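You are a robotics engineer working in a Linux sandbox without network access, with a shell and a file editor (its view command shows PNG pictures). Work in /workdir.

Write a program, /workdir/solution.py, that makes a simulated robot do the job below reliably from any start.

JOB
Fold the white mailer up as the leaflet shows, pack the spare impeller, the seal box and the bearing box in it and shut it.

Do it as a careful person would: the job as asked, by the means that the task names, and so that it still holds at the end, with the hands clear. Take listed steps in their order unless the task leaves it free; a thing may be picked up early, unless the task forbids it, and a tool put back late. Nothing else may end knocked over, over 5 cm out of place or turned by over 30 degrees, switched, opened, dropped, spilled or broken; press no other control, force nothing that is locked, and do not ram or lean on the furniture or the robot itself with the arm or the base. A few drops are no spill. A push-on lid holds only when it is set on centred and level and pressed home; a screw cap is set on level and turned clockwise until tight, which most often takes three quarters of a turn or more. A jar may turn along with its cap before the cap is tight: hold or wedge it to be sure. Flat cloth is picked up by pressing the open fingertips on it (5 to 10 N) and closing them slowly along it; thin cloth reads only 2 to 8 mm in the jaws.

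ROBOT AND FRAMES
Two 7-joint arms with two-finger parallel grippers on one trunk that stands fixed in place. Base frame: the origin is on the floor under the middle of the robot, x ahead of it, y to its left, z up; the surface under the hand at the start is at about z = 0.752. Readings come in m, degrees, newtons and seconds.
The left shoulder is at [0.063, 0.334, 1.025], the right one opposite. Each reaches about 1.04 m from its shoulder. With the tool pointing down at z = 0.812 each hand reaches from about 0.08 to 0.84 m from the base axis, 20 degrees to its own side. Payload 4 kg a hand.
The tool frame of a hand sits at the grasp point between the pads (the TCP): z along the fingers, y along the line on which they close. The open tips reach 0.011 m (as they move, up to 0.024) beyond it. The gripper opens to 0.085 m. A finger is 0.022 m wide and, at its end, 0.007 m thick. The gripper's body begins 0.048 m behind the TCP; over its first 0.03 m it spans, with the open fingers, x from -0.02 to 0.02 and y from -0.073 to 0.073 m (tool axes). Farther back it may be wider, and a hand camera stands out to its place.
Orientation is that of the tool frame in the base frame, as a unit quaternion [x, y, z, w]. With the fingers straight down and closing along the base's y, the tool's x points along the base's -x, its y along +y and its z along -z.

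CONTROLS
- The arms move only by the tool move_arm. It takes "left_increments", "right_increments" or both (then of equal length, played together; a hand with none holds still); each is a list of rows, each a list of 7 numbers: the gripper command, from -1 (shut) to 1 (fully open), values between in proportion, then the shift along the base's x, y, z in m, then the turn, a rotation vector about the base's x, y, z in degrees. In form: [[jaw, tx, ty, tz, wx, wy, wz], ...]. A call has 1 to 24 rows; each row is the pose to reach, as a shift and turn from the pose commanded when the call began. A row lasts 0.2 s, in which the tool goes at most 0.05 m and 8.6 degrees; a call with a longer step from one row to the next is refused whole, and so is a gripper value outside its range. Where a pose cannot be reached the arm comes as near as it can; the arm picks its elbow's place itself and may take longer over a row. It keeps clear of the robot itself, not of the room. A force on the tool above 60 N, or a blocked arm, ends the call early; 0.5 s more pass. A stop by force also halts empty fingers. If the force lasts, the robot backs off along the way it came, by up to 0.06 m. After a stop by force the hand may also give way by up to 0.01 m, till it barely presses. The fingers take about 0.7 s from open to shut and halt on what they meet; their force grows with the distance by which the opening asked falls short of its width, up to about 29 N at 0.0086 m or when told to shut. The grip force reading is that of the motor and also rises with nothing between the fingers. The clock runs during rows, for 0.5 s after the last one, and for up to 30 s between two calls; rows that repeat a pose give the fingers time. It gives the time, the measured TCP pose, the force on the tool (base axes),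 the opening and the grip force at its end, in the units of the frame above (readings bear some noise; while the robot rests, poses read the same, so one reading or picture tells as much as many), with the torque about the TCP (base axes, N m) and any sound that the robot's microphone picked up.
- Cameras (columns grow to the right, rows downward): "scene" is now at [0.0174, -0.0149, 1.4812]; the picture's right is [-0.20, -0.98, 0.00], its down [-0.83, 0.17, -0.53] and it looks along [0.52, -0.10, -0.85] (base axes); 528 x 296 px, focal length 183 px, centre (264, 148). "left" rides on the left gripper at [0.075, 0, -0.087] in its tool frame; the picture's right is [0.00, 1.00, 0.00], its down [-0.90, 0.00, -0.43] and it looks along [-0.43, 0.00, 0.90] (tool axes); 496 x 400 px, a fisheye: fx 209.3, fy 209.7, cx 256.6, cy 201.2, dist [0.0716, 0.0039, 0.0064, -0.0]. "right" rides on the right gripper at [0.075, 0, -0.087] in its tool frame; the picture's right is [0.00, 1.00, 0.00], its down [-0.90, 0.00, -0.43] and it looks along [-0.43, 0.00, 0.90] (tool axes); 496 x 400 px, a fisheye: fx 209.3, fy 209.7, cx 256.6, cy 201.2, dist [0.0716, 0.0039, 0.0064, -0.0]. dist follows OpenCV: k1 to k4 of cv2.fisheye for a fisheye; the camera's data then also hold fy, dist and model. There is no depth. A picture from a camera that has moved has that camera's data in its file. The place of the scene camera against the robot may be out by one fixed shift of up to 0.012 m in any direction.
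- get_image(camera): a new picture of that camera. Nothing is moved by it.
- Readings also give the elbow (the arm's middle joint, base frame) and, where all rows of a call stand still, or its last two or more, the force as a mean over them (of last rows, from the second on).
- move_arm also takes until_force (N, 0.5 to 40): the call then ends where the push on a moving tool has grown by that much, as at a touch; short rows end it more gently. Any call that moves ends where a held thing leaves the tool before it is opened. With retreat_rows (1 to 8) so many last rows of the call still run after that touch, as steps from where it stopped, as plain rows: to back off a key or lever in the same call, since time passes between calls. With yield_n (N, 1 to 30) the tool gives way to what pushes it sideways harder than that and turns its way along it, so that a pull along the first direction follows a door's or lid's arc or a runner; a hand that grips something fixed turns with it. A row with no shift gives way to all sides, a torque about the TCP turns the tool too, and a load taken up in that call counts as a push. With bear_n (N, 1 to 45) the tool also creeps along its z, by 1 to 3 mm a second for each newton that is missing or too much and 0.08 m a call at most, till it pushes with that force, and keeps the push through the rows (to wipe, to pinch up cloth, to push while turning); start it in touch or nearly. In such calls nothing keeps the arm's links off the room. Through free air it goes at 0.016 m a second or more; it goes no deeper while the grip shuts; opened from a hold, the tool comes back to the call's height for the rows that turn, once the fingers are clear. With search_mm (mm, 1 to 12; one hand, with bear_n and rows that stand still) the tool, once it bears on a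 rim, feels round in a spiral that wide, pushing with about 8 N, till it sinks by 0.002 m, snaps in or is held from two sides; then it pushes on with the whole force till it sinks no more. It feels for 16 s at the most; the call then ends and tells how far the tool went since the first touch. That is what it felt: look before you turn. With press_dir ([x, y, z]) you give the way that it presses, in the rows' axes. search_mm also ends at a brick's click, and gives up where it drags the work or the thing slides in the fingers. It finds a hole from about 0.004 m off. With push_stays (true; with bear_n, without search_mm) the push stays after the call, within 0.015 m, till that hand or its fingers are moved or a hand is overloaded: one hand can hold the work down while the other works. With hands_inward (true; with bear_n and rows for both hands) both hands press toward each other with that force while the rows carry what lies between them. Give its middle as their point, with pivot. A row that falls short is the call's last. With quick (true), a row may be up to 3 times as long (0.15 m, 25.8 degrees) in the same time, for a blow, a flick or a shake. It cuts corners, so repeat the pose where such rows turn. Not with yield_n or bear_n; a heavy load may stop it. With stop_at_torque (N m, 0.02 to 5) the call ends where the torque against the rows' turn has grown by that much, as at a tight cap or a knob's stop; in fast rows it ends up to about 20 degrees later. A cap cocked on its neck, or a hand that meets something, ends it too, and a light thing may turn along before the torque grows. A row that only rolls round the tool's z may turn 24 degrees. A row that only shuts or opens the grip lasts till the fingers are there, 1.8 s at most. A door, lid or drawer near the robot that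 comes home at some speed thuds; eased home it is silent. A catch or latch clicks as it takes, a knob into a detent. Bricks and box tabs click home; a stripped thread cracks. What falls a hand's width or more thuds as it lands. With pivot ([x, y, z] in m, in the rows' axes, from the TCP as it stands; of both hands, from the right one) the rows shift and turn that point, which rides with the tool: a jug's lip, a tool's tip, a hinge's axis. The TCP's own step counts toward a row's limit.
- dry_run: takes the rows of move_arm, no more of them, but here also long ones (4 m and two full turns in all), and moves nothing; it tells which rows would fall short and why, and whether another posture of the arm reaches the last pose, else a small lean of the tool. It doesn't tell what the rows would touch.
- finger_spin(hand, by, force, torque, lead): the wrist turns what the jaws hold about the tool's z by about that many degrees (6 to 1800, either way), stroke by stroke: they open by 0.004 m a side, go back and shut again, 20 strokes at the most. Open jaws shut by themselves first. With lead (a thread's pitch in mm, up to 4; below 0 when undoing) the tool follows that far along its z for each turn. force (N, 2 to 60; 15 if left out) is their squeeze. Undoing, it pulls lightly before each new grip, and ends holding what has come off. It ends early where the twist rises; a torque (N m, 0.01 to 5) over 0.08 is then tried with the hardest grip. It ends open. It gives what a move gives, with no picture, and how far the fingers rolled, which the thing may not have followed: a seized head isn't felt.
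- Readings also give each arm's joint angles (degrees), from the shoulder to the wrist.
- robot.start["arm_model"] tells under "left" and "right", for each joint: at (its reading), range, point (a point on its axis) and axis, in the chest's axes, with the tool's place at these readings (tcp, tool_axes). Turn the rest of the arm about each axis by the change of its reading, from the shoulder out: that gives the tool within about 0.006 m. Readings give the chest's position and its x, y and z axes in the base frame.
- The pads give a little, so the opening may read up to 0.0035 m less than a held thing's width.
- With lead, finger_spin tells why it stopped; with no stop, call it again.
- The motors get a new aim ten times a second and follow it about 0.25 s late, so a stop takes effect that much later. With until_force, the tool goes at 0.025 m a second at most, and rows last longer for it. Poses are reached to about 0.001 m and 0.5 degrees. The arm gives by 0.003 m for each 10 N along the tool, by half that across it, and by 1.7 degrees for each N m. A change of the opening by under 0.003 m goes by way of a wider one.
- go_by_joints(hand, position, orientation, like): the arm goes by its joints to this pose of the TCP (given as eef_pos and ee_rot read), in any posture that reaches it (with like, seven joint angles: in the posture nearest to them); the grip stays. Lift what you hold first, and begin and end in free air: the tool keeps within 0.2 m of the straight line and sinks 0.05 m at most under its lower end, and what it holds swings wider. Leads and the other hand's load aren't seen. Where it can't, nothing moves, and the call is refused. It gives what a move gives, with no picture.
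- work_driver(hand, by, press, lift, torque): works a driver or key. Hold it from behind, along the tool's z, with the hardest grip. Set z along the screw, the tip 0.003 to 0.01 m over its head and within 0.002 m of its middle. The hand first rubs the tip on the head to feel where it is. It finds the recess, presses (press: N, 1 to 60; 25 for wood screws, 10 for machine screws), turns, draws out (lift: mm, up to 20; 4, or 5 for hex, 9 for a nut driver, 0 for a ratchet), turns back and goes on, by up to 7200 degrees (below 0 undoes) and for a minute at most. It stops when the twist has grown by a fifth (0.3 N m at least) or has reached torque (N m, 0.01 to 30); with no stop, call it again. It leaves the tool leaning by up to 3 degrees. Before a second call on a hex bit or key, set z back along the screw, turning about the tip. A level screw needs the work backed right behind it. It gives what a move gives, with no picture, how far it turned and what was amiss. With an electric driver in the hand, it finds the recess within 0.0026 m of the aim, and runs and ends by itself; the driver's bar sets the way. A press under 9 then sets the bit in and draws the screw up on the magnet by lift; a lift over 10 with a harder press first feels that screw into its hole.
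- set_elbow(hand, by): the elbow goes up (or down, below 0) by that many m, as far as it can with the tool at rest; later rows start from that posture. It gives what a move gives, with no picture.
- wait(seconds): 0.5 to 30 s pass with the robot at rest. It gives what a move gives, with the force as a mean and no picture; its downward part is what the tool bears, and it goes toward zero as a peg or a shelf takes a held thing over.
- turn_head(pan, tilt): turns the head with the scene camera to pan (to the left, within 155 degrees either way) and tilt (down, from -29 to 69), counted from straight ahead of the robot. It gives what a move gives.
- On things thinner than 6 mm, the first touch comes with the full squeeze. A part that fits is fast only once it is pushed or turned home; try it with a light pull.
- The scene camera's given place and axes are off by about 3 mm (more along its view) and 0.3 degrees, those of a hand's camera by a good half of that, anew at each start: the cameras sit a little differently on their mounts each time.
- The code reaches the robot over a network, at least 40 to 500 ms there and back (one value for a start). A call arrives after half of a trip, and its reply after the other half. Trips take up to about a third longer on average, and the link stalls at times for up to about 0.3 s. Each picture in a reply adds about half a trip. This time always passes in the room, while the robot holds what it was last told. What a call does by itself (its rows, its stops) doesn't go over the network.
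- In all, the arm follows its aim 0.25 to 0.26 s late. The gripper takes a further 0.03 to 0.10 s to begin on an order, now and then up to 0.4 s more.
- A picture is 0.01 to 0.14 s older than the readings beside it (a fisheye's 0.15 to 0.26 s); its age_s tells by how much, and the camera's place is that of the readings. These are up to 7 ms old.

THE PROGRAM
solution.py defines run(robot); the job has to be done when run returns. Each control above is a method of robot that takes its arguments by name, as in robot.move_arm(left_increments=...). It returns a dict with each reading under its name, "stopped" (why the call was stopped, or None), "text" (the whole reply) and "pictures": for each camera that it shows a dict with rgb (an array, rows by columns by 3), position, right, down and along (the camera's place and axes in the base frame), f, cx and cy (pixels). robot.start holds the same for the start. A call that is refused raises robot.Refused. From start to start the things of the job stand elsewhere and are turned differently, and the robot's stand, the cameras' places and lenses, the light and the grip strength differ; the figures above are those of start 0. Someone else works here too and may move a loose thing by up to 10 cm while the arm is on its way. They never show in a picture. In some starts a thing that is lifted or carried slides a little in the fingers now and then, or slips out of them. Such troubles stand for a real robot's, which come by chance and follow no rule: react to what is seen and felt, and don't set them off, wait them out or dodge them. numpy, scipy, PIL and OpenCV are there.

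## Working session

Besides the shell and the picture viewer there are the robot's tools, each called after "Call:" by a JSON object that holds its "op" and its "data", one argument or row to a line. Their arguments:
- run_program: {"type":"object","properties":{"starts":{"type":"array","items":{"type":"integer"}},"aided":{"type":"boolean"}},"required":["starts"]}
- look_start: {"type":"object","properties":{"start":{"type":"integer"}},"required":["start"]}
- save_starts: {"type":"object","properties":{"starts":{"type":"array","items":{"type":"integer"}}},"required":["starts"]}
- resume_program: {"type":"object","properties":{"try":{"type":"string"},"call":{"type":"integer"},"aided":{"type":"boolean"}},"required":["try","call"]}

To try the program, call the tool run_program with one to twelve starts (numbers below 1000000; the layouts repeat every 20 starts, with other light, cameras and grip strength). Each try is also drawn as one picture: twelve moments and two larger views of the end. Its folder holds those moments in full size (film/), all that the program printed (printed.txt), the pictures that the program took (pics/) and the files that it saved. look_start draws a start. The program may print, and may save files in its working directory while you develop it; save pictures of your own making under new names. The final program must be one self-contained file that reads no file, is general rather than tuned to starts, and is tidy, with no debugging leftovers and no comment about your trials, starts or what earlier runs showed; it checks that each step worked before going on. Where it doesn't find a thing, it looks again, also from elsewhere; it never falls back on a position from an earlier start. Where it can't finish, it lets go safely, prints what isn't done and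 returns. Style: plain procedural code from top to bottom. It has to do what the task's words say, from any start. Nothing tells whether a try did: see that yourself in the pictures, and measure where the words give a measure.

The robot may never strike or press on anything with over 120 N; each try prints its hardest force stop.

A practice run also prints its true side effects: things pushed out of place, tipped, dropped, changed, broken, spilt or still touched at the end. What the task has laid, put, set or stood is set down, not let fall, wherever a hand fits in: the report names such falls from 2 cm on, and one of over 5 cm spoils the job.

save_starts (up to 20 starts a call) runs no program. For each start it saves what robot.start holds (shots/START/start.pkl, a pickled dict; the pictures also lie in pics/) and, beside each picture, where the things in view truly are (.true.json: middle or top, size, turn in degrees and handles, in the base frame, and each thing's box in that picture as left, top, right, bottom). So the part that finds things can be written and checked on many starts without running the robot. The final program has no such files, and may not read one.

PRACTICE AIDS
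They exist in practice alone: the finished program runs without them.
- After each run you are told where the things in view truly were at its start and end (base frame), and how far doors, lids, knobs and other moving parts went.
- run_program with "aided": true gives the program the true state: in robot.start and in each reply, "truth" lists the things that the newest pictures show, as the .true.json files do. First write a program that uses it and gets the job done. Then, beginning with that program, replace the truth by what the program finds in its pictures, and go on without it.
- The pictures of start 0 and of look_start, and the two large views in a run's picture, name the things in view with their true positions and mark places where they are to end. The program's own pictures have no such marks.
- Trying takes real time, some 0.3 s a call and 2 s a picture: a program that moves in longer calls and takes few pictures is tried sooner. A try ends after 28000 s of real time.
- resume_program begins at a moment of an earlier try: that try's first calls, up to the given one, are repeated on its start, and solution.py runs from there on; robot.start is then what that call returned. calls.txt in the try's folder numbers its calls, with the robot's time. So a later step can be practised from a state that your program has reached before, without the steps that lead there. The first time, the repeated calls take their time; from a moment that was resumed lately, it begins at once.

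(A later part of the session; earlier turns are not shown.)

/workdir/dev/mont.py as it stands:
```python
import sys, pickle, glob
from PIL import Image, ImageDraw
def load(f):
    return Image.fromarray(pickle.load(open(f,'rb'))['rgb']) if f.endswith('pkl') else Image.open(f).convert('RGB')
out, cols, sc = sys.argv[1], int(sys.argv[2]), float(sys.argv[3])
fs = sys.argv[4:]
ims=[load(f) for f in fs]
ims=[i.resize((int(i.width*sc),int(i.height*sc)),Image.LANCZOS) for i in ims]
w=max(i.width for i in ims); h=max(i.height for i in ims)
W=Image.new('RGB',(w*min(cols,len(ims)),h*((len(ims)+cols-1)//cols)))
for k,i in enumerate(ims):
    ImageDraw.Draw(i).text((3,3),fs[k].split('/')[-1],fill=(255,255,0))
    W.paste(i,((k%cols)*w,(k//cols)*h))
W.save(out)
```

```bash
cd /workdir && cat src/f_parts.py && cat runs/059_start137/printed.txt && ls runs/059_start137/pics | tail -50
```

```text
# ---------------------------------------------------------------- handling the parts

def part_pose(place, height, gap, lean=0, squeeze=0):
    """The jaws across a part at (x, y, roll), the lowest corner of the tips at a height."""
    q = pose((0, 0, height), (0, -lean), 0, gap, DOWN, (place[0], place[1], place[2] - 90))
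    q[:2] += turned((0, (PART_HEIGHT / 2 - 4) * np.tan(np.radians(lean))), place[2] - 90)
    q[:3] += attitude(q).apply([0, 0, tip_length(gap - squeeze) - tip_length(gap)])
    q[6] -= squeeze
    return q


def hand_for(name):
    return "left" if state["parts"][name][1] > state["box"][1] else "right"


def hand_clearance(q):
    """How far the gripper's body and camera keep from the mailer and from what stands behind the mat."""
    balls = np.array([(0, -55, -55, 22), (0, 55, -55, 22), (81, 0, -100, 20), (0, 0, -130, 55),
                      (55, -30, -153, 28), (55, 30, -153, 28), (0, 0, -210, 45)], float)
    centres = tcp(q) + attitude(q).apply(balls[:, :3])
    card = np.concatenate(box_shape(), axis=2)[0, 0]
    apart = np.linalg.norm(centres[:, None] - card, axis=-1).min(1)
    return (np.minimum(apart, state["mat"][0] + 510 - centres[:, 0]) - balls[:, 3]).min()


def best_grip(name, leans, lengthwise):
    """The roll, width and lean within reach with which the hand keeps clearest, or None."""
    hand, place = hand_for(name), state["parts"][name]
    way = 1 if hand == "left" else -1
    others = [other[:2] for key, other in state["parts"].items() if key != name]
    grips = []
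    for turn in range(0, 360, 15 if name == "spare impeller" else 90):
        width = PARTS[name][turn % 180 != 0]
        roll = way * ((way * (place[2] + turn + 90) + 15) % 360 - 15)
        fingers = to_base(mirrored([(width / 2 + 12, -11), (width / 2 + 12, 11)]), (*place[:2], roll - 90))
        room = min([np.linalg.norm(fingers - other, axis=1).min() for other in others] + [55])
        for lean in leans:
            poses = [part_pose((*place[:2], roll), height, width + 16, lean) for height in (2, 60)]
            clear = min(map(hand_clearance, poses))
            if abs(roll) < 285 and clear > 10 and all(in_reach(hand, q) for q in poses) \
                    and (width == PARTS[name][0] or not lengthwise):
                grips.append((room + min(clear, 30) - 0.03 * abs(roll - 30 * way) - 0.2 * abs(lean), roll, width, lean))
    return max(grips)[1:] if grips else None


def sight_part(name, share=0.6):
    """Measure a part in a close picture. Gives how far it lies from where it was thought to be."""
    place = state["parts"][name]
    view = see(hand_for(name))
    score, near = search_part([view], name, on_mat(0) & (np.linalg.norm(GRID - place[:2], axis=-1) < 150))
    if score < 0.1:
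        raise Trouble(f"the {name} is not where it was seen")
    exact = measure_part(view, name, near, share)
    state["parts"][name] = np.r_[near, 0] if exact is None else exact
    return np.inf if exact is None else np.linalg.norm(exact[:2] - place[:2])


def approach(name):
    """Bring a hand over a part, or as near as it reaches upright, and measure the part."""
    for height in (130, 80, 110, 70):
        hand = hand_for(name)
        arm = state["parts"][name][:2] - shoulder(hand)[:2]
        spot = shoulder(hand)[:2] + arm * np.clip(np.linalg.norm(arm), 300, 660) / np.linalg.norm(arm)
        move_one(hand, [part_pose((*spot, 0), rise, 76) for rise in (150, height)])
        if sight_part(name) < 30:
            return
    raise Trouble(f"the {name} could not be measured")


def pick(name, roll, width, lean, centred=False):
    """Grip a part and lift it a little. Gives the hand and the height of its fingertips on the part."""
    hand = hand_for(name)
    move_one(hand, [part_pose((*state["parts"][name][:2], roll), rise, 76, lean) for rise in (90, 55)])
    yaw = state["parts"][name][2]
    if sight_part(name) > 12:
        raise Trouble(f"the {name} has moved")
    roll += wrap(state["parts"][name][2] - yaw, 90) * (name != "spare impeller")
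    at = (*state["parts"][name][:2], roll)
    blank = np.zeros(GRID.shape[:2], np.uint8)
    draw_blank(blank, lambda p: map_pixels(to_base(p)))
    beside_card = not state["folds"] and blank[np.linalg.norm(GRID - at[:2], axis=-1) < width / 2 + 22].any()
    height = 4.0 if beside_card else 1.5
    move_one(hand, [part_pose(at, rise, width + 16, lean) for rise in (45, 26)])
    if not move_one(hand, part_pose(at, height, width + 16, lean), step=5, until_force=8):
        raise Trouble(f"a finger came down on the {name}")
    state["carried"] = (hand, at, height, width, lean)
    move_one(hand, [part_pose(at, height, width, lean, squeeze) for squeeze in (-6, 2, 12)], hold=3)
    if centred and 8 < sight_part(name, 0.35) < np.inf:
        raise Trouble(f"the {name} is not in the middle of the fingers")
    move_one(hand, part_pose(at, height + 9, width, lean, 12), step=5, carrying=True)
    check_grip(hand, name, width)
    move_one(hand, shifted(hand, (0, 0, 11)), carrying=True)
    return hand, height


def check_grip(hand, name, width):
    if abs(opening(hand) - width) > 7:
        raise Trouble(f"the {name} is not in the fingers")


def set_down(hand, name, at, height, width, lean, spare):
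    """Lower a held part until it stands, then open the jaws by spare."""
    check_grip(hand, name, width)
    move_one(hand, part_pose(at, height - 1, width, lean, 12), step=5, until_force=6, carrying=True)
    rest = state[hand][2] - part_pose(at, height, width, lean, 12)[2]
    move_one(hand, part_pose(at, height + max(rest, 0) + 0.5, width + spare, lean), hold=3)
    state["carried"] = None


def low_route(name, end, height, width, lean):
    """Poses that carry a held part level to (x, y, roll), bowed outward till the hand clears the mailer."""
    hand = hand_for(name)
    start = np.r_[state["parts"][name][:2], state[hand][5]]
    way = end - start
    outward = direction((1 if hand == "right" else -1, 0, 0))
    shares = np.linspace(0, 1, 5 + int(abs(way[2]) / 20))[1:]
    routes = [[part_pose(start + way * (t ** 0.7, t ** 0.7, t) + outward * bow * sind(180 * t ** 0.7),
                         height, width, lean, 12) for t in shares] for bow in range(0, 101, 20)]
    return max(routes, key=lambda poses: min(25, *map(hand_clearance, poses)))


def park(name):
    """Carry a part low over the table to the nearest free spot that is easy to reach."""
    approach(name)
    hand = hand_for(name)
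    reach = np.linalg.norm(GRID - shoulder(hand)[:2], axis=-1)
    free = on_mat(55) & (state["room"] > 80) & (reach > 370) & (reach < 600) & (GRID[..., 1] * shoulder(hand)[1] > 0)
    for other, place in state["parts"].items():
        free &= (np.linalg.norm(GRID - place[:2], axis=-1) > 115) | (other == name)
    grip = best_grip(name, (0, 15, -15), False)
    if grip is None or not free.any():
        raise Trouble(f"the {name} cannot be moved aside")
    spot = GRID[free][np.argmin(np.linalg.norm(GRID[free] - state["parts"][name][:2], axis=1))]
    _, width, lean = grip
    hand, height = pick(name, *grip)
    at = (*spot, state[hand][5])
    move_one(hand, part_pose(at, height + 20, width, lean, 12), step=30, carrying=True)
    set_down(hand, name, at, height, width, lean, 16)
    state["parts"][name] = np.r_[spot, state["parts"][name][2]]
    move_one(hand, [part_pose(at, rise, width + 16, lean) for rise in (10, 60)] + [part_pose((*spot, 0), 150, 76)])


def clear_the_way(route):
    """Move those parts aside that lie where the blank or the hands will pass, or too close together."""
    busy = np.zeros(GRID.shape[:2], np.uint8)
    for a, b in zip(route, route[1:]):
        for place in np.linspace(a, b, 25):
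            draw_blank(busy, lambda p: map_pixels(to_base(p, place)))
    for area in (mirrored([(290, -20), (290, 5)]), mirrored([(180, -90), (180, 260)])):
        cv2.fillPoly(busy, [np.int32(map_pixels(to_base(area, route[-1])))], 1)
    state["room"] = cv2.distanceTransform(1 - busy, cv2.DIST_L2, 5) * CELL
    for _ in range(8):
        parts = state["parts"]
        room = {name: sample(state["room"], map_pixels([[place]]))[0, 0] for name, place in parts.items()}
        crowded = [a for a in parts for b in parts if a != b and np.linalg.norm(parts[a][:2] - parts[b][:2]) < 90]
        in_the_way = [name for name in parts if room[name] < 55] or crowded
        if not in_the_way:
            return
        park(max(in_the_way, key=room.get))
    raise Trouble("the parts could not be moved aside")


# For each part: its place on the box's floor, the u at which it is set down, and the hand's lean.
PACKING = {"spare impeller": ((-48, 18), -14, 18), "seal box": ((48, -21), 14, 0), "bearing box": ((19, 25), 19, 20)}


def look_inside(s):
    """Look straight down into the box. Gives the places of the parts in it, in the box frame."""
    hand = hands_of(s)[0]
    move_one(hand, [pose((150 * s, -30, 150), roll=-45 * s), pose((75 * s, -20, 115), roll=-90 * s)])
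    view = see(hand)
    found = {}
    for name in PARTS:
        score, near = search_part([view], name, (np.abs(to_box(GRID)) < (75, 40)).all(-1))
        if score > 0.1:
            exact = measure_part(view, name, near)
            place = np.r_[near, state["box"][2]] if exact is None else exact
            found[name] = np.r_[to_box(place[:2]), place[2] - state["box"][2]]
    return found


def drag(hand, start, by):
    """Slide a part in or beside the box with the lowest corner of the shut fingertips on its top."""
    def tips(place, height):
        u, v = place
        lean = np.array([-0.35 * u if abs(u) < WALL_U else 35 * np.sign(u), -np.clip(0.75 * v + 3, 0, 20)])
        return pose((*(place - np.clip(lean, (-5, -9), (5, 0))), height), lean, against=DOWN)

    bearing = dict(bear_n=5, press_dir=list(DOWN))
    move_one(hand, [tips(start, height) for height in (115, 60, 45)])
    move_one(hand, tips(start, 12), step=5, until_force=3)
    move_one(hand, state[hand], hold=3, **bearing)
    move_one(hand, shifted(hand, np.r_[by * (1 + 1.5 / np.linalg.norm(by)), 0]), step=5, **bearing)
    release(hand)
    move_one(hand, tips(start + by, 115))


def tidy_inside(s):
    """Check that the packed parts lie clear of the wings, the tuck and the free places. Gives their names."""
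    for _ in range(5):
        found = look_inside(s)
        errors = {}
        for name, place in found.items():
            room = (77, 44) - np.abs(turned(part_outline(name), place[2])).max(0)
            error = np.clip(PACKING[name][0], -room, room + (0, 4)) - place[:2]
            if PACKING[name][0][1] > 0:
                error[1] = max(error[1], 0)
            if np.any(np.abs(error) > 4):
                errors[name] = error
        if not errors:
            break
        name = max(errors, key=lambda name: np.linalg.norm(errors[name]))
        drag(hands_of(s)[0], found[name][:2], errors[name])
    move_pair(s, [pose((150 * s, -30, 150), roll=-45 * s), lookout(s)])
    return set(found)


def pack(name):
    """Set a part down on the box's floor and push it to its side."""
    (end, v), u, lean = PACKING[name]
    approach(name)
    beside = to_box(state["parts"][name][:2])
    if abs(beside[0]) < 190 and best_grip(name, (lean,), True) is None:
        away = np.array([215 * np.sign(beside[0]) - beside[0], -np.clip(beside[1], 0, 40)])
        drag(hand_for(name), beside, away)
        state["parts"][name][:2] = to_base(beside + away)
        approach(name)
    if best_grip(name, (lean,), True) is None:
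        park(name)
        approach(name)
    grip = best_grip(name, (lean,), True)
    if grip is None:
        raise Trouble(f"the {name} is out of reach")
    width = grip[1]
    hand, height = pick(name, *grip, centred=True)
    s = 1 if hand == "right" else -1

    def at(u):
        return (*to_base((u, v)), state["box"][2] + 90)

    def held(u, rise):
        return part_pose(at(u), height + rise, width, lean, 12)

    move_one(hand, low_route(name, at(260 * s), height + 20, width, lean) + [held(225 * s, 20)], step=35, carrying=True)
    check_grip(hand, name, width)
    move_one(hand, [held(185 * s, 92), held(u + 20 * s, 92), held(u, 88), held(u, 76), held(u, 28)], carrying=True)
    set_down(hand, name, at(u), height + 2 * HALF, width, lean, 8)
    on_floor = tips_at(hand)[2] < height + 10 + 11 * sind(lean)
    move_one(hand, part_pose(at(u), 30 if on_floor else 45, width + 8, lean), step=10)
    if end != u and on_floor:
        back = -np.sign(end) * (width / 2 + 11.5)
        move_one(hand, part_pose(at(u), 30, 0, lean), hold=3)
        move_one(hand, [part_pose(at(u + back * 1.12), rise, 0, lean) for rise in (30, 22)], step=12)
        if move_one(hand, part_pose(at(u + back * 1.12), 4.5, 0, lean), step=5, until_force=5):
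            move_one(hand, part_pose(at(end + back), 4.5, 0, lean), step=5, until_force=8)
        move_one(hand, [shifted(hand, (np.sign(back) * 4, 0, rise)) for rise in (1, 26)])
    move_one(hand, [part_pose(at(0), 110, state[hand][6], lean), part_pose(at(150 * s), 150, 0, lean), lookout(s)])


looking again, because the seal box is not in the middle of the fingers
looking again, because a finger came down on the seal box
looking again, because a finger came down on the seal box
looking again, because a finger came down on the seal box
looking again, because a finger came down on the seal box
looking again, because a finger came down on the seal box
looking again, because a finger came down on the seal box
looking again, because a finger came down on the seal box
looking again, because a finger came down on the seal box
stopped, because not all parts could be packed; not done: packing, wings, lid
419_left.json
419_left.png
425_scene.json
425_scene.png
426_left.json
426_left.png
427_right.json
427_right.png
429_right.json
429_right.png
431_right.json
431_right.png
440_left.json
440_left.png
441_right.json
441_right.png
443_left.json
443_left.png
449_scene.json
449_scene.png
450_left.json
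450_left.png
451_right.json
451_right.png
453_right.json
453_right.png
455_right.json
455_right.png
464_left.json
464_left.png
465_right.json
465_right.png
467_left.json
467_left.png
473_scene.json
473_scene.png
474_left.json
474_left.png
475_right.json
475_right.png
477_right.json
477_right.png
479_right.json
479_right.png
488_left.json
488_left.png
489_right.json
489_right.png
491_left.json
491_left.png
```

```bash
cd /workdir && cat src/a_head.py src/h_main.py
```

```text
"""Fold the white mailer, pack the three spares in it and shut it.

Lengths are in mm and angles in degrees. The box frame has its origin on the
table under the middle of the mailer's floor, u to the right, v toward the lid
and z up. A side s is +1 for the right and -1 for the left.
"""
import cv2
import numpy as np
from scipy.spatial.transform import Rotation

TABLE = 752.0
HALF = 1.35             # half the thickness of the card
WALL_V = 51.4           # creases of the front and back walls
WALL_U = 93.4           # creases of the side walls
RIM = 76.0              # height of the lid's hinge
LID = 99.7              # from the lid's hinge to the tuck's crease
HANDS = ("left", "right")
PARTS = {"spare impeller": (56, 56), "seal box": (56, 42), "bearing box": (44, 44)}
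PART_HEIGHT = 16.0

state = {}


class Trouble(Exception):
    """A step did not work."""


def sind(a):
    return np.sin(np.radians(a))


def cosd(a):
    return np.cos(np.radians(a))


def wrap(a, period=360):
    return (a + period / 2) % period - period / 2


def turned(p, a):
    """Points or vectors turned about the vertical."""
    p = np.array(p, float)
    p[..., :2] = p[..., :2] @ [[cosd(a), sind(a)], [-sind(a), cosd(a)]]
    return p


def to_base(p, place=None):
    x, y, yaw = state["box"] if place is None else place
    return turned(p, yaw) + [x, y, TABLE][:np.shape(p)[-1]]


def to_box(p, place=None):
    x, y, yaw = state["box"] if place is None else place
    return turned(np.array(p) - [x, y, TABLE][:np.shape(p)[-1]], -yaw)


# ---------------------------------------------------------------- the job

def put_back():
    """Set a part that is still in the fingers down where it was picked up."""
    hand, at, height, width, lean = state["carried"]
    if abs(opening(hand) - width) < 7:
        q = part_pose(at, height + 25, width, lean, 12)
        state[hand] = measured(hand, q[6])
        if np.linalg.norm(state[hand][:2] - q[:2]) > 20:
            move_one(hand, [np.r_[p[:2], TABLE + 100, p[3:]] for p in (state[hand], q)] + [q], step=30)
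        move_one(hand, part_pose(at, height - 1, width, lean, 12), step=5, until_force=6)
        move_one(hand, shifted(hand, (0, 0, 1), width + 16), hold=3)
    state["carried"] = None


def withdraw():
    """Let go and draw each hand back along its own axis, then up and out to its side."""
    pause(0.5)
    if state["carried"]:
        put_back()
    for hand in HANDS:
        gap = state[hand][6]
        state[hand] = measured(hand, gap)
        state["adrift"].add(hand)
        if gap == 0 and opening(hand) > 1:
            move_one(hand, shifted(hand, (0, 0, 0), 25), hold=3)
    for s in (1, -1):
        hand = hands_of(s)[0]
        q = state[hand].copy()
        q[:3] -= attitude(q).apply([0, 0, 70 * (q[2] < TABLE + 250)])
        high = np.r_[q[:2], max(q[2], TABLE + (270 if state["folds"].get("back", 0) > 30 else 150)), q[3:]]
        aside = np.r_[lookout(s)[:2], high[2], lookout(s)[3:]]
        try:
            move_one(hand, [q, high, aside], step=30)
        except Trouble:
            settle_arm(hand, aside)
        state[hand] = measured(hand, 0)
        state["adrift"].discard(hand)


def attempt(step, *args, tries=3):
    """Do a step that checks itself; after trouble, take the hands away and begin it again."""
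    for left in reversed(range(tries)):
        try:
            return step(*args)
        except Trouble as trouble:
            if not left:
                raise
            print(f"trying again, because {trouble}")
            withdraw()


def lay_out():
    """Bring the blank square in front of the robot, with the parts out of its way."""
    for _ in range(4):
        find_parts(list(PARTS))
        locate([see(hand) for hand in HANDS])
        route = route_to_work()
        clear_the_way(route)
        if np.all(np.abs(route[0] - route[-1]) < (13, 30, 6)):
            return
        slide_blank(route[1])
    raise Trouble("the blank could not be slid into place")


def fold(action, args, done, *failed, clicks=0):
    """Make a fold until the pictures show the crease angles done, not those of a failed one."""
    clicks += state["clicks"]
    for _ in range(3):
        try:
            action(*args)
        except Trouble as trouble:
            print(f"looking again, because {trouble}")
            withdraw()
        look((done, *failed))
        if state["clicks"] >= clicks and all(state["folds"][name] > angle - 18 for name, angle in done.items()):
            return
    raise Trouble("a fold did not stay")


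def pack_parts():
    """Pack the parts one by one; after each, look into the box. What is lost on the way is sought again."""
    for _ in range(10):
        name = next(name for name in PACKING if name not in state["packed"])
        try:
            if name not in state["parts"]:
                find_parts([name])
            pack(name)
        except Trouble as trouble:
            print(f"looking again, because {trouble}")
            withdraw()
        state["parts"].pop(name, None)
        look()
        state["packed"] |= attempt(tidy_inside, -1)
        if len(state["packed"]) == len(PACKING):
            return
    raise Trouble("not all parts could be packed")


def close_box():
    """Crease the tuck and shut the lid, until the pictures show it level."""
    lid = tuck = 0
    for _ in range(6):
        try:
            hold_rim()
            if lid < 22:
                crease_tuck(lid, tuck)
                lower_lid()
                press_lid()
            elif lid < 70:
                raise_lid()
            else:
                press_lid()
        except Trouble as trouble:
            print(f"looking again, because {trouble}")
            withdraw()
        lid, tuck = measure_lid()
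        if lid > 70 and lid_is_level():
            return
    raise Trouble("the lid is not shut")


def do_job(undone):
    """All the steps in the leaflet's order; each is struck off the list once it is seen to hold."""
    attempt(survey)
    attempt(lay_out, tries=5)
    look()
    fold(fold_front, (), {"front": 88}, *({"front": a} for a in (5, 30, 60)))
    fold(fold_back, (), {"back": 88}, *({"back": a} for a in (3, 20, 40, 62)))
    undone.remove("front and back walls")
    for s in (1, -1):
        ears = [{("back ear", s): a, ("front ear", s): b} for a in (88, 0) for b in (88, 0)]
        fold(fold_ears, (s,), *ears)
    undone.remove("ears")
    for s in (1, -1):
        walls = [{("outer", s): a, ("top", s): b, ("inner", s): c}
                 for a, b, c in ((90, 84, 96), (55, 50, 60), (45, 5, 5), (3, 0, 0))]
        fold(fold_side, (s,), *walls, clicks=1)
    undone.remove("side walls")
    pack_parts()
    undone.remove("packing")
    look()
    for s in (1, -1):
        fold(fold_wing, (s,), *({("wing", s): a} for a in (89, 0)))
    undone.remove("wings")
    close_box()


def run(robot):
    state.clear()
    state.update(robot=robot, reading=robot.start, adrift=set(HANDS), clicks=0, mounts={}, folds={}, parts={},
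                 packed=set(), carried=None, box=np.array([450.0, 0.0, -90.0]))
    for hand in HANDS:
        state[hand] = measured(hand, min(opening(hand), 85))
    undone = ["front and back walls", "ears", "side walls", "packing", "wings", "lid"]
    try:
        do_job(undone)
        print("the mailer is folded, packed and shut")
    except (Trouble, robot.Refused) as trouble:
        print(f"stopped, because {trouble}; not done: {', '.join(undone)}")
        try:
            withdraw()
        except (Trouble, robot.Refused) as trouble:
            print(f"the hands could not be drawn clear, because {trouble}")
```

```bash
cd /workdir && ls runs/059_start137/pics | grep png | tr '\n' ' ' | tail -c 1900; echo; sed -n 235,330p runs/059_start137/calls.txt | cut -c1-200
```

```text
000_left.png 000_right.png 000_scene.png 006_scene.png 007_left.png 008_right.png 011_left.png 012_right.png 015_left.png 016_right.png 023_scene.png 024_left.png 025_right.png 026_left.png 027_right.png 029_left.png 032_left.png 046_right.png 048_right.png 063_left.png 064_right.png 078_scene.png 079_left.png 080_right.png 081_left.png 082_right.png 087_left.png 088_right.png 108_left.png 109_right.png 145_left.png 146_right.png 164_left.png 165_right.png 182_left.png 183_right.png 217_left.png 218_right.png 248_left.png 249_right.png 252_left.png 254_left.png 258_left.png 276_left.png 277_right.png 279_left.png 282_right.png 285_right.png 289_right.png 296_left.png 297_right.png 299_left.png 305_scene.png 306_left.png 307_right.png 309_right.png 311_right.png 320_left.png 321_right.png 324_left.png 329_scene.png 330_left.png 331_right.png 333_right.png 335_right.png 344_left.png 345_right.png 348_left.png 353_scene.png 354_left.png 355_right.png 357_right.png 359_right.png 368_left.png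 369_right.png 371_left.png 377_scene.png 378_left.png 379_right.png 381_right.png 383_right.png 392_left.png 393_right.png 395_left.png 401_scene.png 402_left.png 403_right.png 405_right.png 407_right.png 416_left.png 417_right.png 419_left.png 425_scene.png 426_left.png 427_right.png 429_right.png 431_right.png 440_left.png 441_right.png 443_left.png 449_scene.png 450_left.png 451_right.png 453_right.png 455_right.png 464_left.png 465_right.png 467_left.png 473_scene.png 474_left.png 475_right.png 477_right.png 479_right.png 488_left.png 489_right.png 491_left.png 
235 495.6 s go_by_joints
236 496.7 s go_by_joints
237 497.1 s get_image
238 497.6 s get_image
239 501.3 s move_arm
240 501.7 s get_image
241 505.4 s move_arm
242 507.4 s move_arm
243 507.7 s get_image
244 512.0 s move_arm
245 512.4 s get_image
246 513.9 s move_arm
247 515.8 s move_arm
248 518.2 s move_arm
249 518.6 s get_image
250 520.3 s wait
251 525.9 s move_arm
252 527.8 s move_arm
253 529.3 s move_arm
254 530.4 s go_by_joints
255 531.6 s go_by_joints
256 531.9 s get_image
257 532.5 s get_image
258 536.3 s move_arm
259 536.6 s get_image
260 540.3 s move_arm
261 542.7 s go_by_joints
262 545.1 s go_by_joints
263 546.5 s move_arm
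264 546.8 s get_image
265 547.4 s get_image
266 547.9 s get_image
267 550.2 s move_arm
268 550.5 s get_image
269 554.8 s move_arm
270 555.1 s get_image
271 556.6 s move_arm
272 558.5 s move_arm
273 559.9 s wait
274 565.6 s move_arm
275 568.3 s move_arm
276 569.6 s move_arm
277 571.1 s go_by_joints
278 572.9 s go_by_joints
279 573.2 s get_image
280 573.8 s get_image
281 577.6 s move_arm
282 578.0 s get_image
283 582.4 s move_arm
284 584.8 s go_by_joints
285 587.1 s go_by_joints
286 588.6 s move_arm
287 589.0 s get_image
288 589.5 s get_image
289 590.0 s get_image
290 592.4 s move_arm
291 592.8 s get_image
292 597.0 s move_arm
293 597.3 s get_image
294 599.0 s move_arm
295 600.9 s move_arm
296 602.2 s wait
297 607.9 s move_arm
298 611.4 s move_arm
299 613.6 s move_arm
300 615.0 s go_by_joints
301 616.7 s go_by_joints
302 617.1 s get_image
303 617.6 s get_image
304 621.4 s move_arm
305 621.7 s get_image
306 625.4 s move_arm
307 627.8 s go_by_joints
308 630.1 s go_by_joints
309 631.6 s move_arm
310 631.9 s get_image
311 632.4 s get_image
312 633.0 s get_image
313 635.4 s move_arm
314 635.8 s get_image
315 640.0 s move_arm
316 640.3 s get_image
317 642.4 s move_arm
318 644.3 s move_arm
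319 645.7 s wait
320 651.5 s move_arm
321 654.5 s move_arm
322 655.8 s move_arm
323 657.2 s go_by_joints
324 659.0 s go_by_joints
325 659.3 s get_image
326 659.8 s get_image
327 663.5 s move_arm
328 663.9 s get_image
329 667.6 s move_arm
330 670.0 s go_by_joints
```

```bash
cd /workdir && cat src/e_look.py
```

```text
# ---------------------------------------------------------------- finding things

def lookout(s, v=70):
    return pose((240 * s, v, 180))


def look_around(width=270):
    """Pictures of the whole table from all three cameras."""
    for s in (-1, 1):
        settle_arm(hands_of(s)[0], pose((width * s, 0, 260), place=(430, 0, -90)))
    move(left=shifted("left", (0, 0, 0), 0), right=shifted("right", (0, 0, 0), 0), hold=2)
    return [see(camera) for camera in ("scene", *HANDS)]


def fit_mailer(views, place, folds, extra=None):
    spread = {"x": 20, "y": 20, "yaw": 8, **dict.fromkeys(folds, 5), **(extra or {})}
    return fit(views, mailer_shape, {**folds, **dict(zip(("x", "y", "yaw"), place))}, spread)


def survey():
    """Find the mat and the blank, and calibrate the hand cameras on the blank."""
    state["reading"] = state["robot"].turn_head(pan=0, tilt=58)
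    for width in (270, 380, 200):
        views = look_around(width)
        state["mat"] = measure_mat(views)
        place = search_mailer(views[0], {}, range(-180, 180, 4))
        values, count, share = fit_mailer(views[1:], place, {})
        if count > 150 and share > 0.3:
            break
    else:
        raise Trouble("the mailer was not found")
    middle = to_base((0, 60), place)
    over = (min(middle[0], 560), middle[1], -90)
    close = []
    for v, roll in ((40, 0), (-60, 180)):
        move(left=pose((-150, v, 150), roll=roll, place=over), right=pose((150, v, 150), roll=-roll, place=over))
        close += [see(hand) for hand in HANDS]
    mounts = {(hand, k): 1.5 if k < 3 else 0.2 for hand in HANDS for k in range(6)}
    values, count, share = fit_mailer(views[1:] + close, place, {}, mounts)
    if share < 0.85:
        raise Trouble("the mailer did not lie still")
    state["mounts"] = {hand: np.array([values[hand, k] for k in range(6)]) for hand in HANDS}
    state["box"] = np.array([values["x"], values["y"], values["yaw"]])
    state["mat"] = measure_mat(views[1:])
    move(left=pose((-200, 0, 150), place=over), right=pose((200, 0, 150), place=over))


def locate(views, options=({},)):
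    """Measure the mailer's place and folds in pictures; where it has been moved, search for it.

    Of the options, each a set of crease angles that the last step may have left, the best is kept.
    """
    def best_fit(place):
        fits = [fit_mailer(views, place, {**state["folds"], **option}) for option in options]
        return max(fits, key=lambda result: result[1] * result[2])

    values, count, share = best_fit(state["box"])
    if share < 0.7 or count < 60:
        yaws = state["box"][2] + (np.arange(-60, 61, 4) if state["folds"] else np.arange(-180, 180, 4))
        found = best_fit(search_mailer(see("scene"), state["folds"], yaws))
        values, count, share = max((values, count, share), found, key=lambda result: result[1])
    if share < 0.5 or count < 40:
        raise Trouble("the mailer is not as expected")
    state["box"] = np.array([values["x"], values["y"], wrap(values["yaw"] + 90) - 90])
    state["folds"].update({name: values[name] for name in options[0]})
    for name in options[0]:
        if name[0] in ("front ear", "back ear", "wing"):
            state["folds"].update({wall: values[wall] for wall in ("front", "back")})
            state["folds"][name] = flap_angle(views[name[1] > 0], name)


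def look_from(spots):
    """Pictures from both hands at their lookouts beside the mailer, at each v in spots."""
    views = []
    for v in spots:
        move(left=lookout(-1, v), right=lookout(1, v))
        for s in (-1, 1):
            settle_arm(hands_of(s)[0], lookout(s, v))
        views += [see(hand) for hand in HANDS]
    return views


def look(options=({},), spots=(70,)):
    """Locate the mailer from beside it, if need be first from high above. Gives the pictures."""
    views = look_from(spots)
    try:
        locate(views, options)
    except Trouble:
        locate(look_around()[1:], options)
        views = look_from(spots)
        locate(views, options)
    return views


def measure_lid():
    """The angles of the lid and the tuck at which the mailer's silhouette covers most card and least mat."""
    stages = [dict(lid=lid, tuck=tuck) for lid, tuck in ((91, 88), (45, 55), (-7, 56), (0, 0))]
    views = look(stages, spots=(-40, 70))
    front, right, left = state["mat"]
    mat = np.array([(front, right), (front, left), (front + 490, left), (front + 490, right)])
    mat = rim_points(mat, 0, 30)[0, 0] + [0, 0, TABLE]
    worth = [np.where(view["green"] > 0.6, -2, covered(view, [mat]) & (view["rgb"].mean(2) > 60)) for view in views]

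    def filled(angles):
        faces = [slab[0, 0] for slab in box_shape(dict(zip(("lid", "tuck"), angles)))]
        return sum(values[covered(view, faces)].sum() for view, values in zip(views, worth))

    return max(((lid, tuck) for lid in range(91, -20, -6) for tuck in range(90, -1, -10)), key=filled)


def lid_is_level():
    """Whether pictures from just above the rim fit the lid better shut than ajar."""
    move(left=pose((-210, 60, 80), (-50, 0)), right=pose((210, 60, 80), (50, 0)), hold=2)
    views = [see(hand) for hand in HANDS]
    move(left=lookout(-1), right=lookout(1))
    scores = [np.prod(fit_mailer(views, state["box"], {**state["folds"], "lid": lid, "tuck": 161 - 0.8 * lid},
                                 {"lid": 0.05, "back": 0.3})[1:]) for lid in (91, 81, 77, 73)]
    return np.argmax(scores) == 0


def on_mat(margin):
    front, right, left = state["mat"]
    x, y = GRID[..., 0], GRID[..., 1]
    return (x > front + margin) & (x < front + 490 - margin) & (y > right + margin) & (y < left - margin)


def find_parts(names):
    """The rough places of parts on the table."""
    for width in (270, 400, 170):
        views = look_around(width)
        found = {name: search_part(views, name, on_mat(12)) for name in names}
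        state["parts"].update({name: np.r_[place, 0] for name, (score, place) in found.items() if score > 0.1})
        names = [name for name, (score, _) in found.items() if score <= 0.1]
        if not names:
            return
    raise Trouble("not found: " + ", ".join(names))
```

```bash
cd /workdir && P=runs/059_start137/pics; python3 dev/mont.py /tmp/m.png 3 1.0 $P/282_right.png $P/285_right.png $P/289_right.png $P/309_right.png $P/311_right.png $P/479_right.png; cat src/c_vision.py | sed -n '/def part_outline/,$p'; cat src/b_shape.py | head -120
```

```text
# ---------------------------------------------------------------- shapes

def mirrored(half):
    return half + [(-u, v) for u, v in reversed(half)]


def mailer_panels():
    """name: (parent, point on the crease, crease axis, outline on the flat blank)"""
    ear = [(90, 55), (134, 55), (138, 59), (138, 109), (113, 122.5), (90, 124)]
    wing = [(81.5, 127.5), (100, 131), (118, 141), (135, 155), (148.5, 170), (148.5, 196), (81.5, 219.5)]
    panels = {
        "floor": (None, None, None, mirrored([(WALL_U, -WALL_V), (WALL_U, WALL_V)])),
        "front": ("floor", (0, -WALL_V), (-1, 0), mirrored([(90, -126), (90, -WALL_V)])),
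        "back": ("floor", (0, WALL_V), (1, 0), mirrored([(90, WALL_V), (90, 125.8)])),
        "lid": ("back", (0, 125.8), (1, 0), mirrored([(82.5, 125.8), (82.5, 225.5)])),
        "tuck": ("lid", (0, 225.5), (1, 0), mirrored([(78, 225.5), (78, 275), (72, 289), (58, 295)])),
    }
    for s in (1, -1):
        for name, parent, crease, outline in (
                ("back ear", "back", 90, ear),
                ("front ear", "front", 90, [(u, -v) for u, v in ear]),
                ("outer", "floor", WALL_U, [(WALL_U, -53.5), (168, -53.5), (168, 53.5), (WALL_U, 53.5)]),
                ("top", ("outer", s), 168, [(168, -49), (175, -49), (175, 49), (168, 49)]),
                ("inner", ("top", s), 175, [(175, -49), (248.5, -46), (248.5, 46), (175, 49)]),
                ("wing", "lid", 81.5, wing)):
            panels[name, s] = (parent, (s * crease, 0), (0, -s), [(s * u, v) for u, v in outline])
    return panels


def rim_points(outline, half, step):
    """Points along an outline on both faces of a slab, each with a second point just ahead of it."""
    corners = np.array(outline, float)
    points, ahead = [], []
    for a, b in zip(corners, np.roll(corners, -1, 0)):
        length = np.linalg.norm(b - a)
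        n = max(1, round(length / step))
        points.append(a + np.outer(np.arange(n) + 0.5, b - a) / n)
        ahead.append(points[-1] + (b - a) / length)
    return np.array([[np.c_[np.vstack(p), np.full(len(np.vstack(p)), z)] for z in (-half, half)]
                     for p in (points, ahead)])


PANELS = mailer_panels()
RIMS = {name: rim_points(panel[3], HALF, 4) for name, panel in PANELS.items()}


def mailer_shape(values):
    """The slabs of the mailer in the base frame, from its place and the angles of its creases."""
    frames = {}
    for name, (parent, pivot, axis, _) in PANELS.items():
        if parent is None:
            frames[name] = turned(np.eye(3), values["yaw"]).T, np.array([values["x"], values["y"], TABLE + HALF])
            continue
        axes, origin = frames[parent]
        fold = cv2.Rodrigues(np.r_[axis, 0.0] * np.radians(values.get(name, 0)))[0]
        pivot = np.r_[pivot, 0.0]
        frames[name] = axes @ fold, origin + axes @ (pivot - fold @ pivot)
    return [RIMS[name] @ axes.T + origin for name, (axes, origin) in frames.items()]


def box_shape(changes=None):
    """The mailer as it is thought to stand."""
    return mailer_shape({**state["folds"], **dict(zip(("x", "y", "yaw"), state["box"])), **(changes or {})})


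def part_outline(name):
    a, b = np.array(PARTS[name]) / 2
    if name == "spare impeller":
        return np.array([(a * cosd(t), a * sind(t)) for t in range(0, 360, 10)])
    return np.array(mirrored([(a, -b), (a, b)]))


def draw_blank(image, pixels, value=1):
    """Fill the flat blank into a map; pixels turns box points into its columns and rows."""
    for panel in PANELS.values():
        cv2.fillPoly(image, [np.int32(np.round(pixels(np.array(panel[3], float)) * 16))], value, shift=4)
```

View /tmp/m.png

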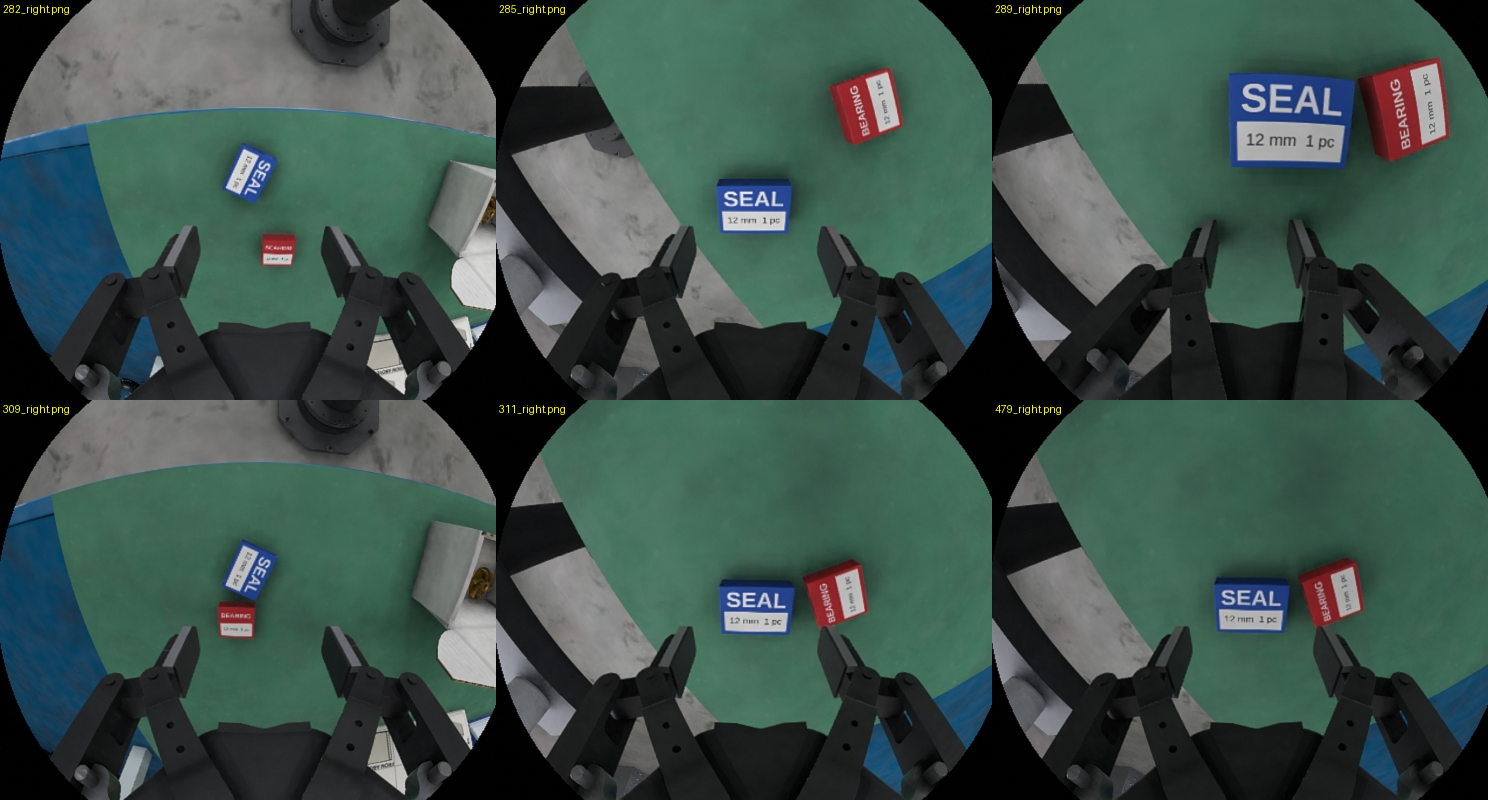

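```bash
cd /workdir && sed -n '/^def search_part/,$p' src/c_vision.py; grep -n "^def \|^[A-Z_]* =" src/c_vision.py src/d_motion.py src/g_fold.py; cat dev/dbg.py; cat dev/ed.py
```

```text
def search_part(views, name, allowed):
    """The most likely place of a part among the allowed map cells, and how clear it is there."""
    inner, outer = disc(26 / CELL), disc(56 / CELL)
    ring = outer - np.pad(disc(40 / CELL), 4)
    scores = []
    for view in views:
        colour = from_above(dict(view, colour=part_colour(view, name)), "colour", 10)
        scores.append(cv2.filter2D(colour, -1, inner / inner.sum()) - 1.5 * cv2.filter2D(colour, -1, ring / ring.sum()))
    score = np.sort(scores, axis=0)[-2:].mean(0) * allowed
    cell = np.unravel_index(np.argmax(score), score.shape)
    return score[cell], GRID[cell]


def measure_part(view, name, near, share=0.6):
    """The place of a part from a close picture that shows this share of its outline, or None."""
    half = 2.0 if name == "spare impeller" else PART_HEIGHT / 2
    rim = rim_points(part_outline(name), half, 2.5) + [0, 0, half]

    def shape(values):
        return [to_base(rim, (values["x"], values["y"], values["yaw"]))]

    colour = cv2.morphologyEx(part_colour(view, name), cv2.MORPH_CLOSE, disc(12).astype(np.uint8))
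    for ground in (view["green"], 1 - colour):
        tries = [fit([dict(view, green=ground)], shape, dict(x=near[0], y=near[1], yaw=yaw),
                     dict(x=15, y=15, yaw=20), (12, 7, 4, 3))
                 for yaw in ((0,) if name == "spare impeller" else range(0, 180, 30))]
        values, count, _ = max(tries, key=lambda result: result[1])
        if count > share * rim.shape[2]:
            return np.array([values["x"], values["y"], values["yaw"]])
    return None


src/c_vision.py:3:def greenness(rgb):
src/c_vision.py:8:def prepared(picture, camera):
src/c_vision.py:19:def see(camera):
src/c_vision.py:23:def project(view, points, mount=None):
src/c_vision.py:38:def sample(image, pixels):
src/c_vision.py:43:def covered(view, outlines):
src/c_vision.py:51:def outline_matches(view, slabs, reach, mount):
src/c_vision.py:88:def fit(views, shape, guess, spread, reaches=(14, 9, 6, 4, 3, 3)):
src/c_vision.py:124:def flap_angle(view, name):
src/c_vision.py:140:CELL = 4.0
src/c_vision.py:141:GRID = np.stack(np.meshgrid(np.arange(120, 1040, CELL), np.arange(-800, 800, CELL), indexing="ij"), -1)
src/c_vision.py:144:def map_pixels(points):
src/c_vision.py:148:def from_above(view, layer, height=0, grid=GRID):
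src/c_vision.py:153:def search_mailer(view, folds, yaws):
src/c_vision.py:174:def measure_mat(views):
src/c_vision.py:185:def part_colour(view, name):
src/c_vision.py:198:def disc(radius):
src/c_vision.py:203:def search_part(views, name, allowed):
src/c_vision.py:216:def measure_part(view, name, near, share=0.6):
src/d_motion.py:4:UPRIGHT = Rotation.from_quat([0, 1, 0, 0])
src/d_motion.py:5:DOWN = (0, 0, -1)
src/d_motion.py:8:def hands_of(s):
src/d_motion.py:13:def tip_length(gap):
src/d_motion.py:18:def attitude(q):
src/d_motion.py:23:def tcp(q):
src/d_motion.py:27:def shoulder(hand):
src/d_motion.py:31:def shoulder_to_wrist(hand, q):
src/d_motion.py:35:def in_reach(hand, q):
src/d_motion.py:39:def eased(hand, q):
src/d_motion.py:49:def as_pose(tips, rotation, gap, near_roll):
src/d_motion.py:57:def direction(d):
src/d_motion.py:61:def pose(point, lean=(0, 0), roll=0, gap=0, against=None, place=None):
src/d_motion.py:75:def on_panel(point, normal, lean, roll=0):
src/d_motion.py:81:def swung(q, pivot, axis, angle):
src/d_motion.py:88:def shifted(hand, by, gap=None):
src/d_motion.py:95:def opening(hand):
src/d_motion.py:99:def force(hand):
src/d_motion.py:103:def measured(hand, gap):
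src/d_motion.py:110:def tips_at(hand):
src/d_motion.py:114:def between(a, b, step, turn):
src/d_motion.py:129:def send(rows, options):
src/d_motion.py:157:def stopped_row(text, count):
src/d_motion.py:163:def move(left=None, right=None, step=45, turn=8.4, hold=0, carrying=False, **options):
src/d_motion.py:190:def move_one(hand, goal, **options):
src/d_motion.py:194:def move_pair(s, near=None, far=None, **options):
src/d_motion.py:199:def settle_arm(hand, q):
src/d_motion.py:213:def pause(seconds):
src/d_motion.py:217:def landing(point, lean, roll=0, gap=0):
src/d_motion.py:222:def press(hand, newtons, height):
src/d_motion.py:229:def release(hand, by=(0, 0, 35)):
src/d_motion.py:235:def pinch(hand, q):
src/d_motion.py:240:def check_pinch(hand):
src/g_fold.py:3:def route_to_work():
src/g_fold.py:14:def slide_blank(goal):
src/g_fold.py:50:def fold_front():
src/g_fold.py:83:def fold_back():
src/g_fold.py:138:def fold_ears(s):
src/g_fold.py:166:def fold_side(s):
src/g_fold.py:232:def fold_wing(s):
src/g_fold.py:258:def apex(lid):
src/g_fold.py:263:def hold_rim():
src/g_fold.py:272:def raise_lid():
src/g_fold.py:283:def crease_tuck(lid, tuck):
src/g_fold.py:301:def jaws(middle, gap, lean):
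src/g_fold.py:306:def lower_lid():
src/g_fold.py:326:def press_lid():


# ======== development only
import sys as _sys, pickle as _pk, traceback as _tb, builtins as _b
def _log(*a):
    with open("log.txt", "a") as f: f.write(" ".join(str(x) for x in a) + "\n")
def print(*a): _log("PRINT", *a); _b.print(*a)
def _fm(v, k=0): return "(" + ",".join("%.*f" % (k, x) for x in v) + ")"
_D = dict(n=0, T={}, last={}, call=0)
def _where():
    f = _sys._getframe(2); names = []
    while f:
        if f.f_code.co_name not in ("send", "move", "move_one", "move_pair", "call", "run", "_run", "wrapped", "<lambda>", "see", "settle_arm", "press", "pinch", "release", "pause", "<listcomp>") and f.f_globals is globals(): names.append("%s:%d" % (f.f_code.co_name, f.f_lineno))
        f = f.f_back
    return names[0] if names else "run"
class _Robot:
    def __init__(s, r): s.r = r; s.start = r.start; s.Refused = r.Refused
    def __getattr__(s, name):
        def call(**k):
            w = _where()
            try: r = getattr(s.r, name)(**k)
            except s.r.Refused as e: _log("REFUSED", w, name, e); raise
            _D["call"] += 1
            T = {t["name"].replace("white mailer ", ""): t for t in (r.get("truth") or [])}
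            if name == "get_image":
                _D["n"] += 1
                _pk.dump(dict(r["pictures"][k["camera"]], truth=r.get("truth"), state={a: b for a, b in state.items() if a in ("box", "folds", "mounts", "parts", "mat")}), open("%03d_%s_%s.pkl" % (_D["n"], w.split(":")[0].replace("_", ""), k["camera"]), "wb"))
            line = "#%d %.0fs %s %s" % (_D["call"], r.get("t", 0), w, {"move_arm": "", "go_by_joints": "J"}.get(name, name))
            if name != "get_image":
                old = state.get("reading"); state["reading"] = r
                for h in HANDS:
                    if h + "_increments" in k or k.get("hand") == h or np.linalg.norm(force(h)) > 3:
                        line += " %s%sF%s" % (h[0].upper(), _fm(tips_at(h)), _fm(force(h))) + ("g%.1f" % opening(h) if opening(h) > 0.5 else "")
                with open("joints.txt", "a") as f: f.write("%d %s %s %s\n" % (_D["call"], w, _fm(r["left_joint angles"]), _fm(r["right_joint angles"])))
                state["reading"] = old
            ch = ""
            for n, t in sorted(T.items()):
                if "now" in t: v = "%.0f" % (t["now"] + 1e-3); key = "".join(x[0] for x in n.split()) if n != "lid" else n; v = "0" if v == "-0" else v; sh = v
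                elif "centre" in t and n in ("white mailer", *PARTS):
                    key = n.split()[-1][:3] if n in ("white mailer", "spare impeller") else n[:3]; v = str(t["centre"]) + str(t["yaw"]) + str(t.get("tilt"))
                    sh = _fm(to_box(np.array(t["centre"]) * 1000)) + "y%.0f" % wrap(t["yaw"] - state["box"][2]) + ("t%.0f" % t["tilt"] if t.get("tilt") else "")
                else: continue
                if _D["last"].get(key, "0") != v: ch += " %s=%s" % (key, sh)
                _D["last"][key] = v
            _D["T"].update(T)
            ex = [l for l in r["text"].split("\n") if l and not l.startswith(("t:", "left", "right", "chest", "head", "stops so far", "stopped"))] if name != "get_image" else []
            _log(line + (" |" + ch if ch else "") + (" TEXT " + str(ex) if ex else "") + (" STOP " + r["stopped"] if r.get("stopped") else ""))
            return r
        return call
_fit_mailer = fit_mailer
def fit_mailer(*a, **k):
    v, c, s = r = _fit_mailer(*a, **k); t = _D["T"].get("white mailer")
    _D["fit"] = (c * s, "   FIT", _fm([v["x"], v["y"], v["yaw"]], 1), ("err" + _fm([v["x"] - t["centre"][0] * 1000, v["y"] - t["centre"][1] * 1000, wrap(v["yaw"] - t["yaw"])], 1)) if t else "", c, "%.2f" % s,
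         " ".join("%s=%.0f" % (n if isinstance(n, str) else ("r" if n[1] > 0 else "l") + n[0].replace(" ", ""), v[n]) for n in list(a[2])[-4:]))
    _D.setdefault("fits", []).append(_D["fit"])
    return r
_locate = locate
def locate(*a, **k):
    _D["fits"] = []
    try: _locate(*a, **k)
    finally: _log(*max(_D["fits"])[1:], "| all", " ".join("%.0f" % f[0] for f in _D["fits"]))
_sight = sight_part
def sight_part(name, *a):
    d = _sight(name, *a); t = _D["T"].get(name); p = state["parts"][name]
    if t: _log("   PART", name, "moved %.0f" % d, "err" + _fm([p[0] - t["centre"][0] * 1000, p[1] - t["centre"][1] * 1000, wrap(p[2] - t["yaw"], 180)], 1))
    return d
def _mark(f):
    def wrapped(*a, **k):
        _log("== %s%s @%d" % (f.__name__, a if len(str(a)) < 30 else "", _D["call"]), " ".join("%s=%s" % kv for kv in _D["last"].items() if len(kv[1]) < 5 and kv[1] != "0"))
        _pk.dump({a: b for a, b in state.items() if a not in ("robot", "reading")}, open("state_%d.pk" % _D["call"], "wb"))
        return f(*a, **k)
    return wrapped
for _n in "survey lay_out park slide_blank fold_front fold_back fold_ears fold_side pack fold_wing hold_rim crease_tuck lower_lid press_lid drag withdraw".split():
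    if _n in globals(): globals()[_n] = _mark(globals()[_n])
_run = run
def run(robot):
    try:
        if "_resume" in globals():
            state.clear(); state.update(_pk.loads(_STATE), robot=_Robot(robot), reading=robot.start); _D["call"] = _CALL; _resume()
        else: _run(_Robot(robot))
    except Exception: _log("CRASH", " | ".join("%s:%d" % (f.name, f.lineno) for f in _tb.extract_tb(_sys.exc_info()[2]) if f.name != "wrapped"), repr(_sys.exc_info()[1]))
    _log("== END", " ".join("%s=%s" % kv for kv in _D["last"].items() if len(kv[1]) < 5 and kv[1] != "0"))
_measure_lid = measure_lid
def measure_lid():
    r = _measure_lid(); _log("   LID", r); return r
raise_lid = _mark(raise_lid)
def sub(f,a,b,n=1):
    f='/workdir/src/'+[x for x in __import__('os').listdir('/workdir/src') if x.startswith(f+'_')][0] if len(f)==1 else f
    s=open(f).read(); assert a in s,(f,a); open(f,'w').write(s.replace(a,b,n))
def cut(f,a,b,new):
    f='/workdir/src/'+[x for x in __import__('os').listdir('/workdir/src') if x.startswith(f+'_')][0] if len(f)==1 else f
    s=open(f).read(); i=s.index(a); j=s.index(b,i+1) if b else len(s); open(f,'w').write(s[:i]+new+s[j:])
```

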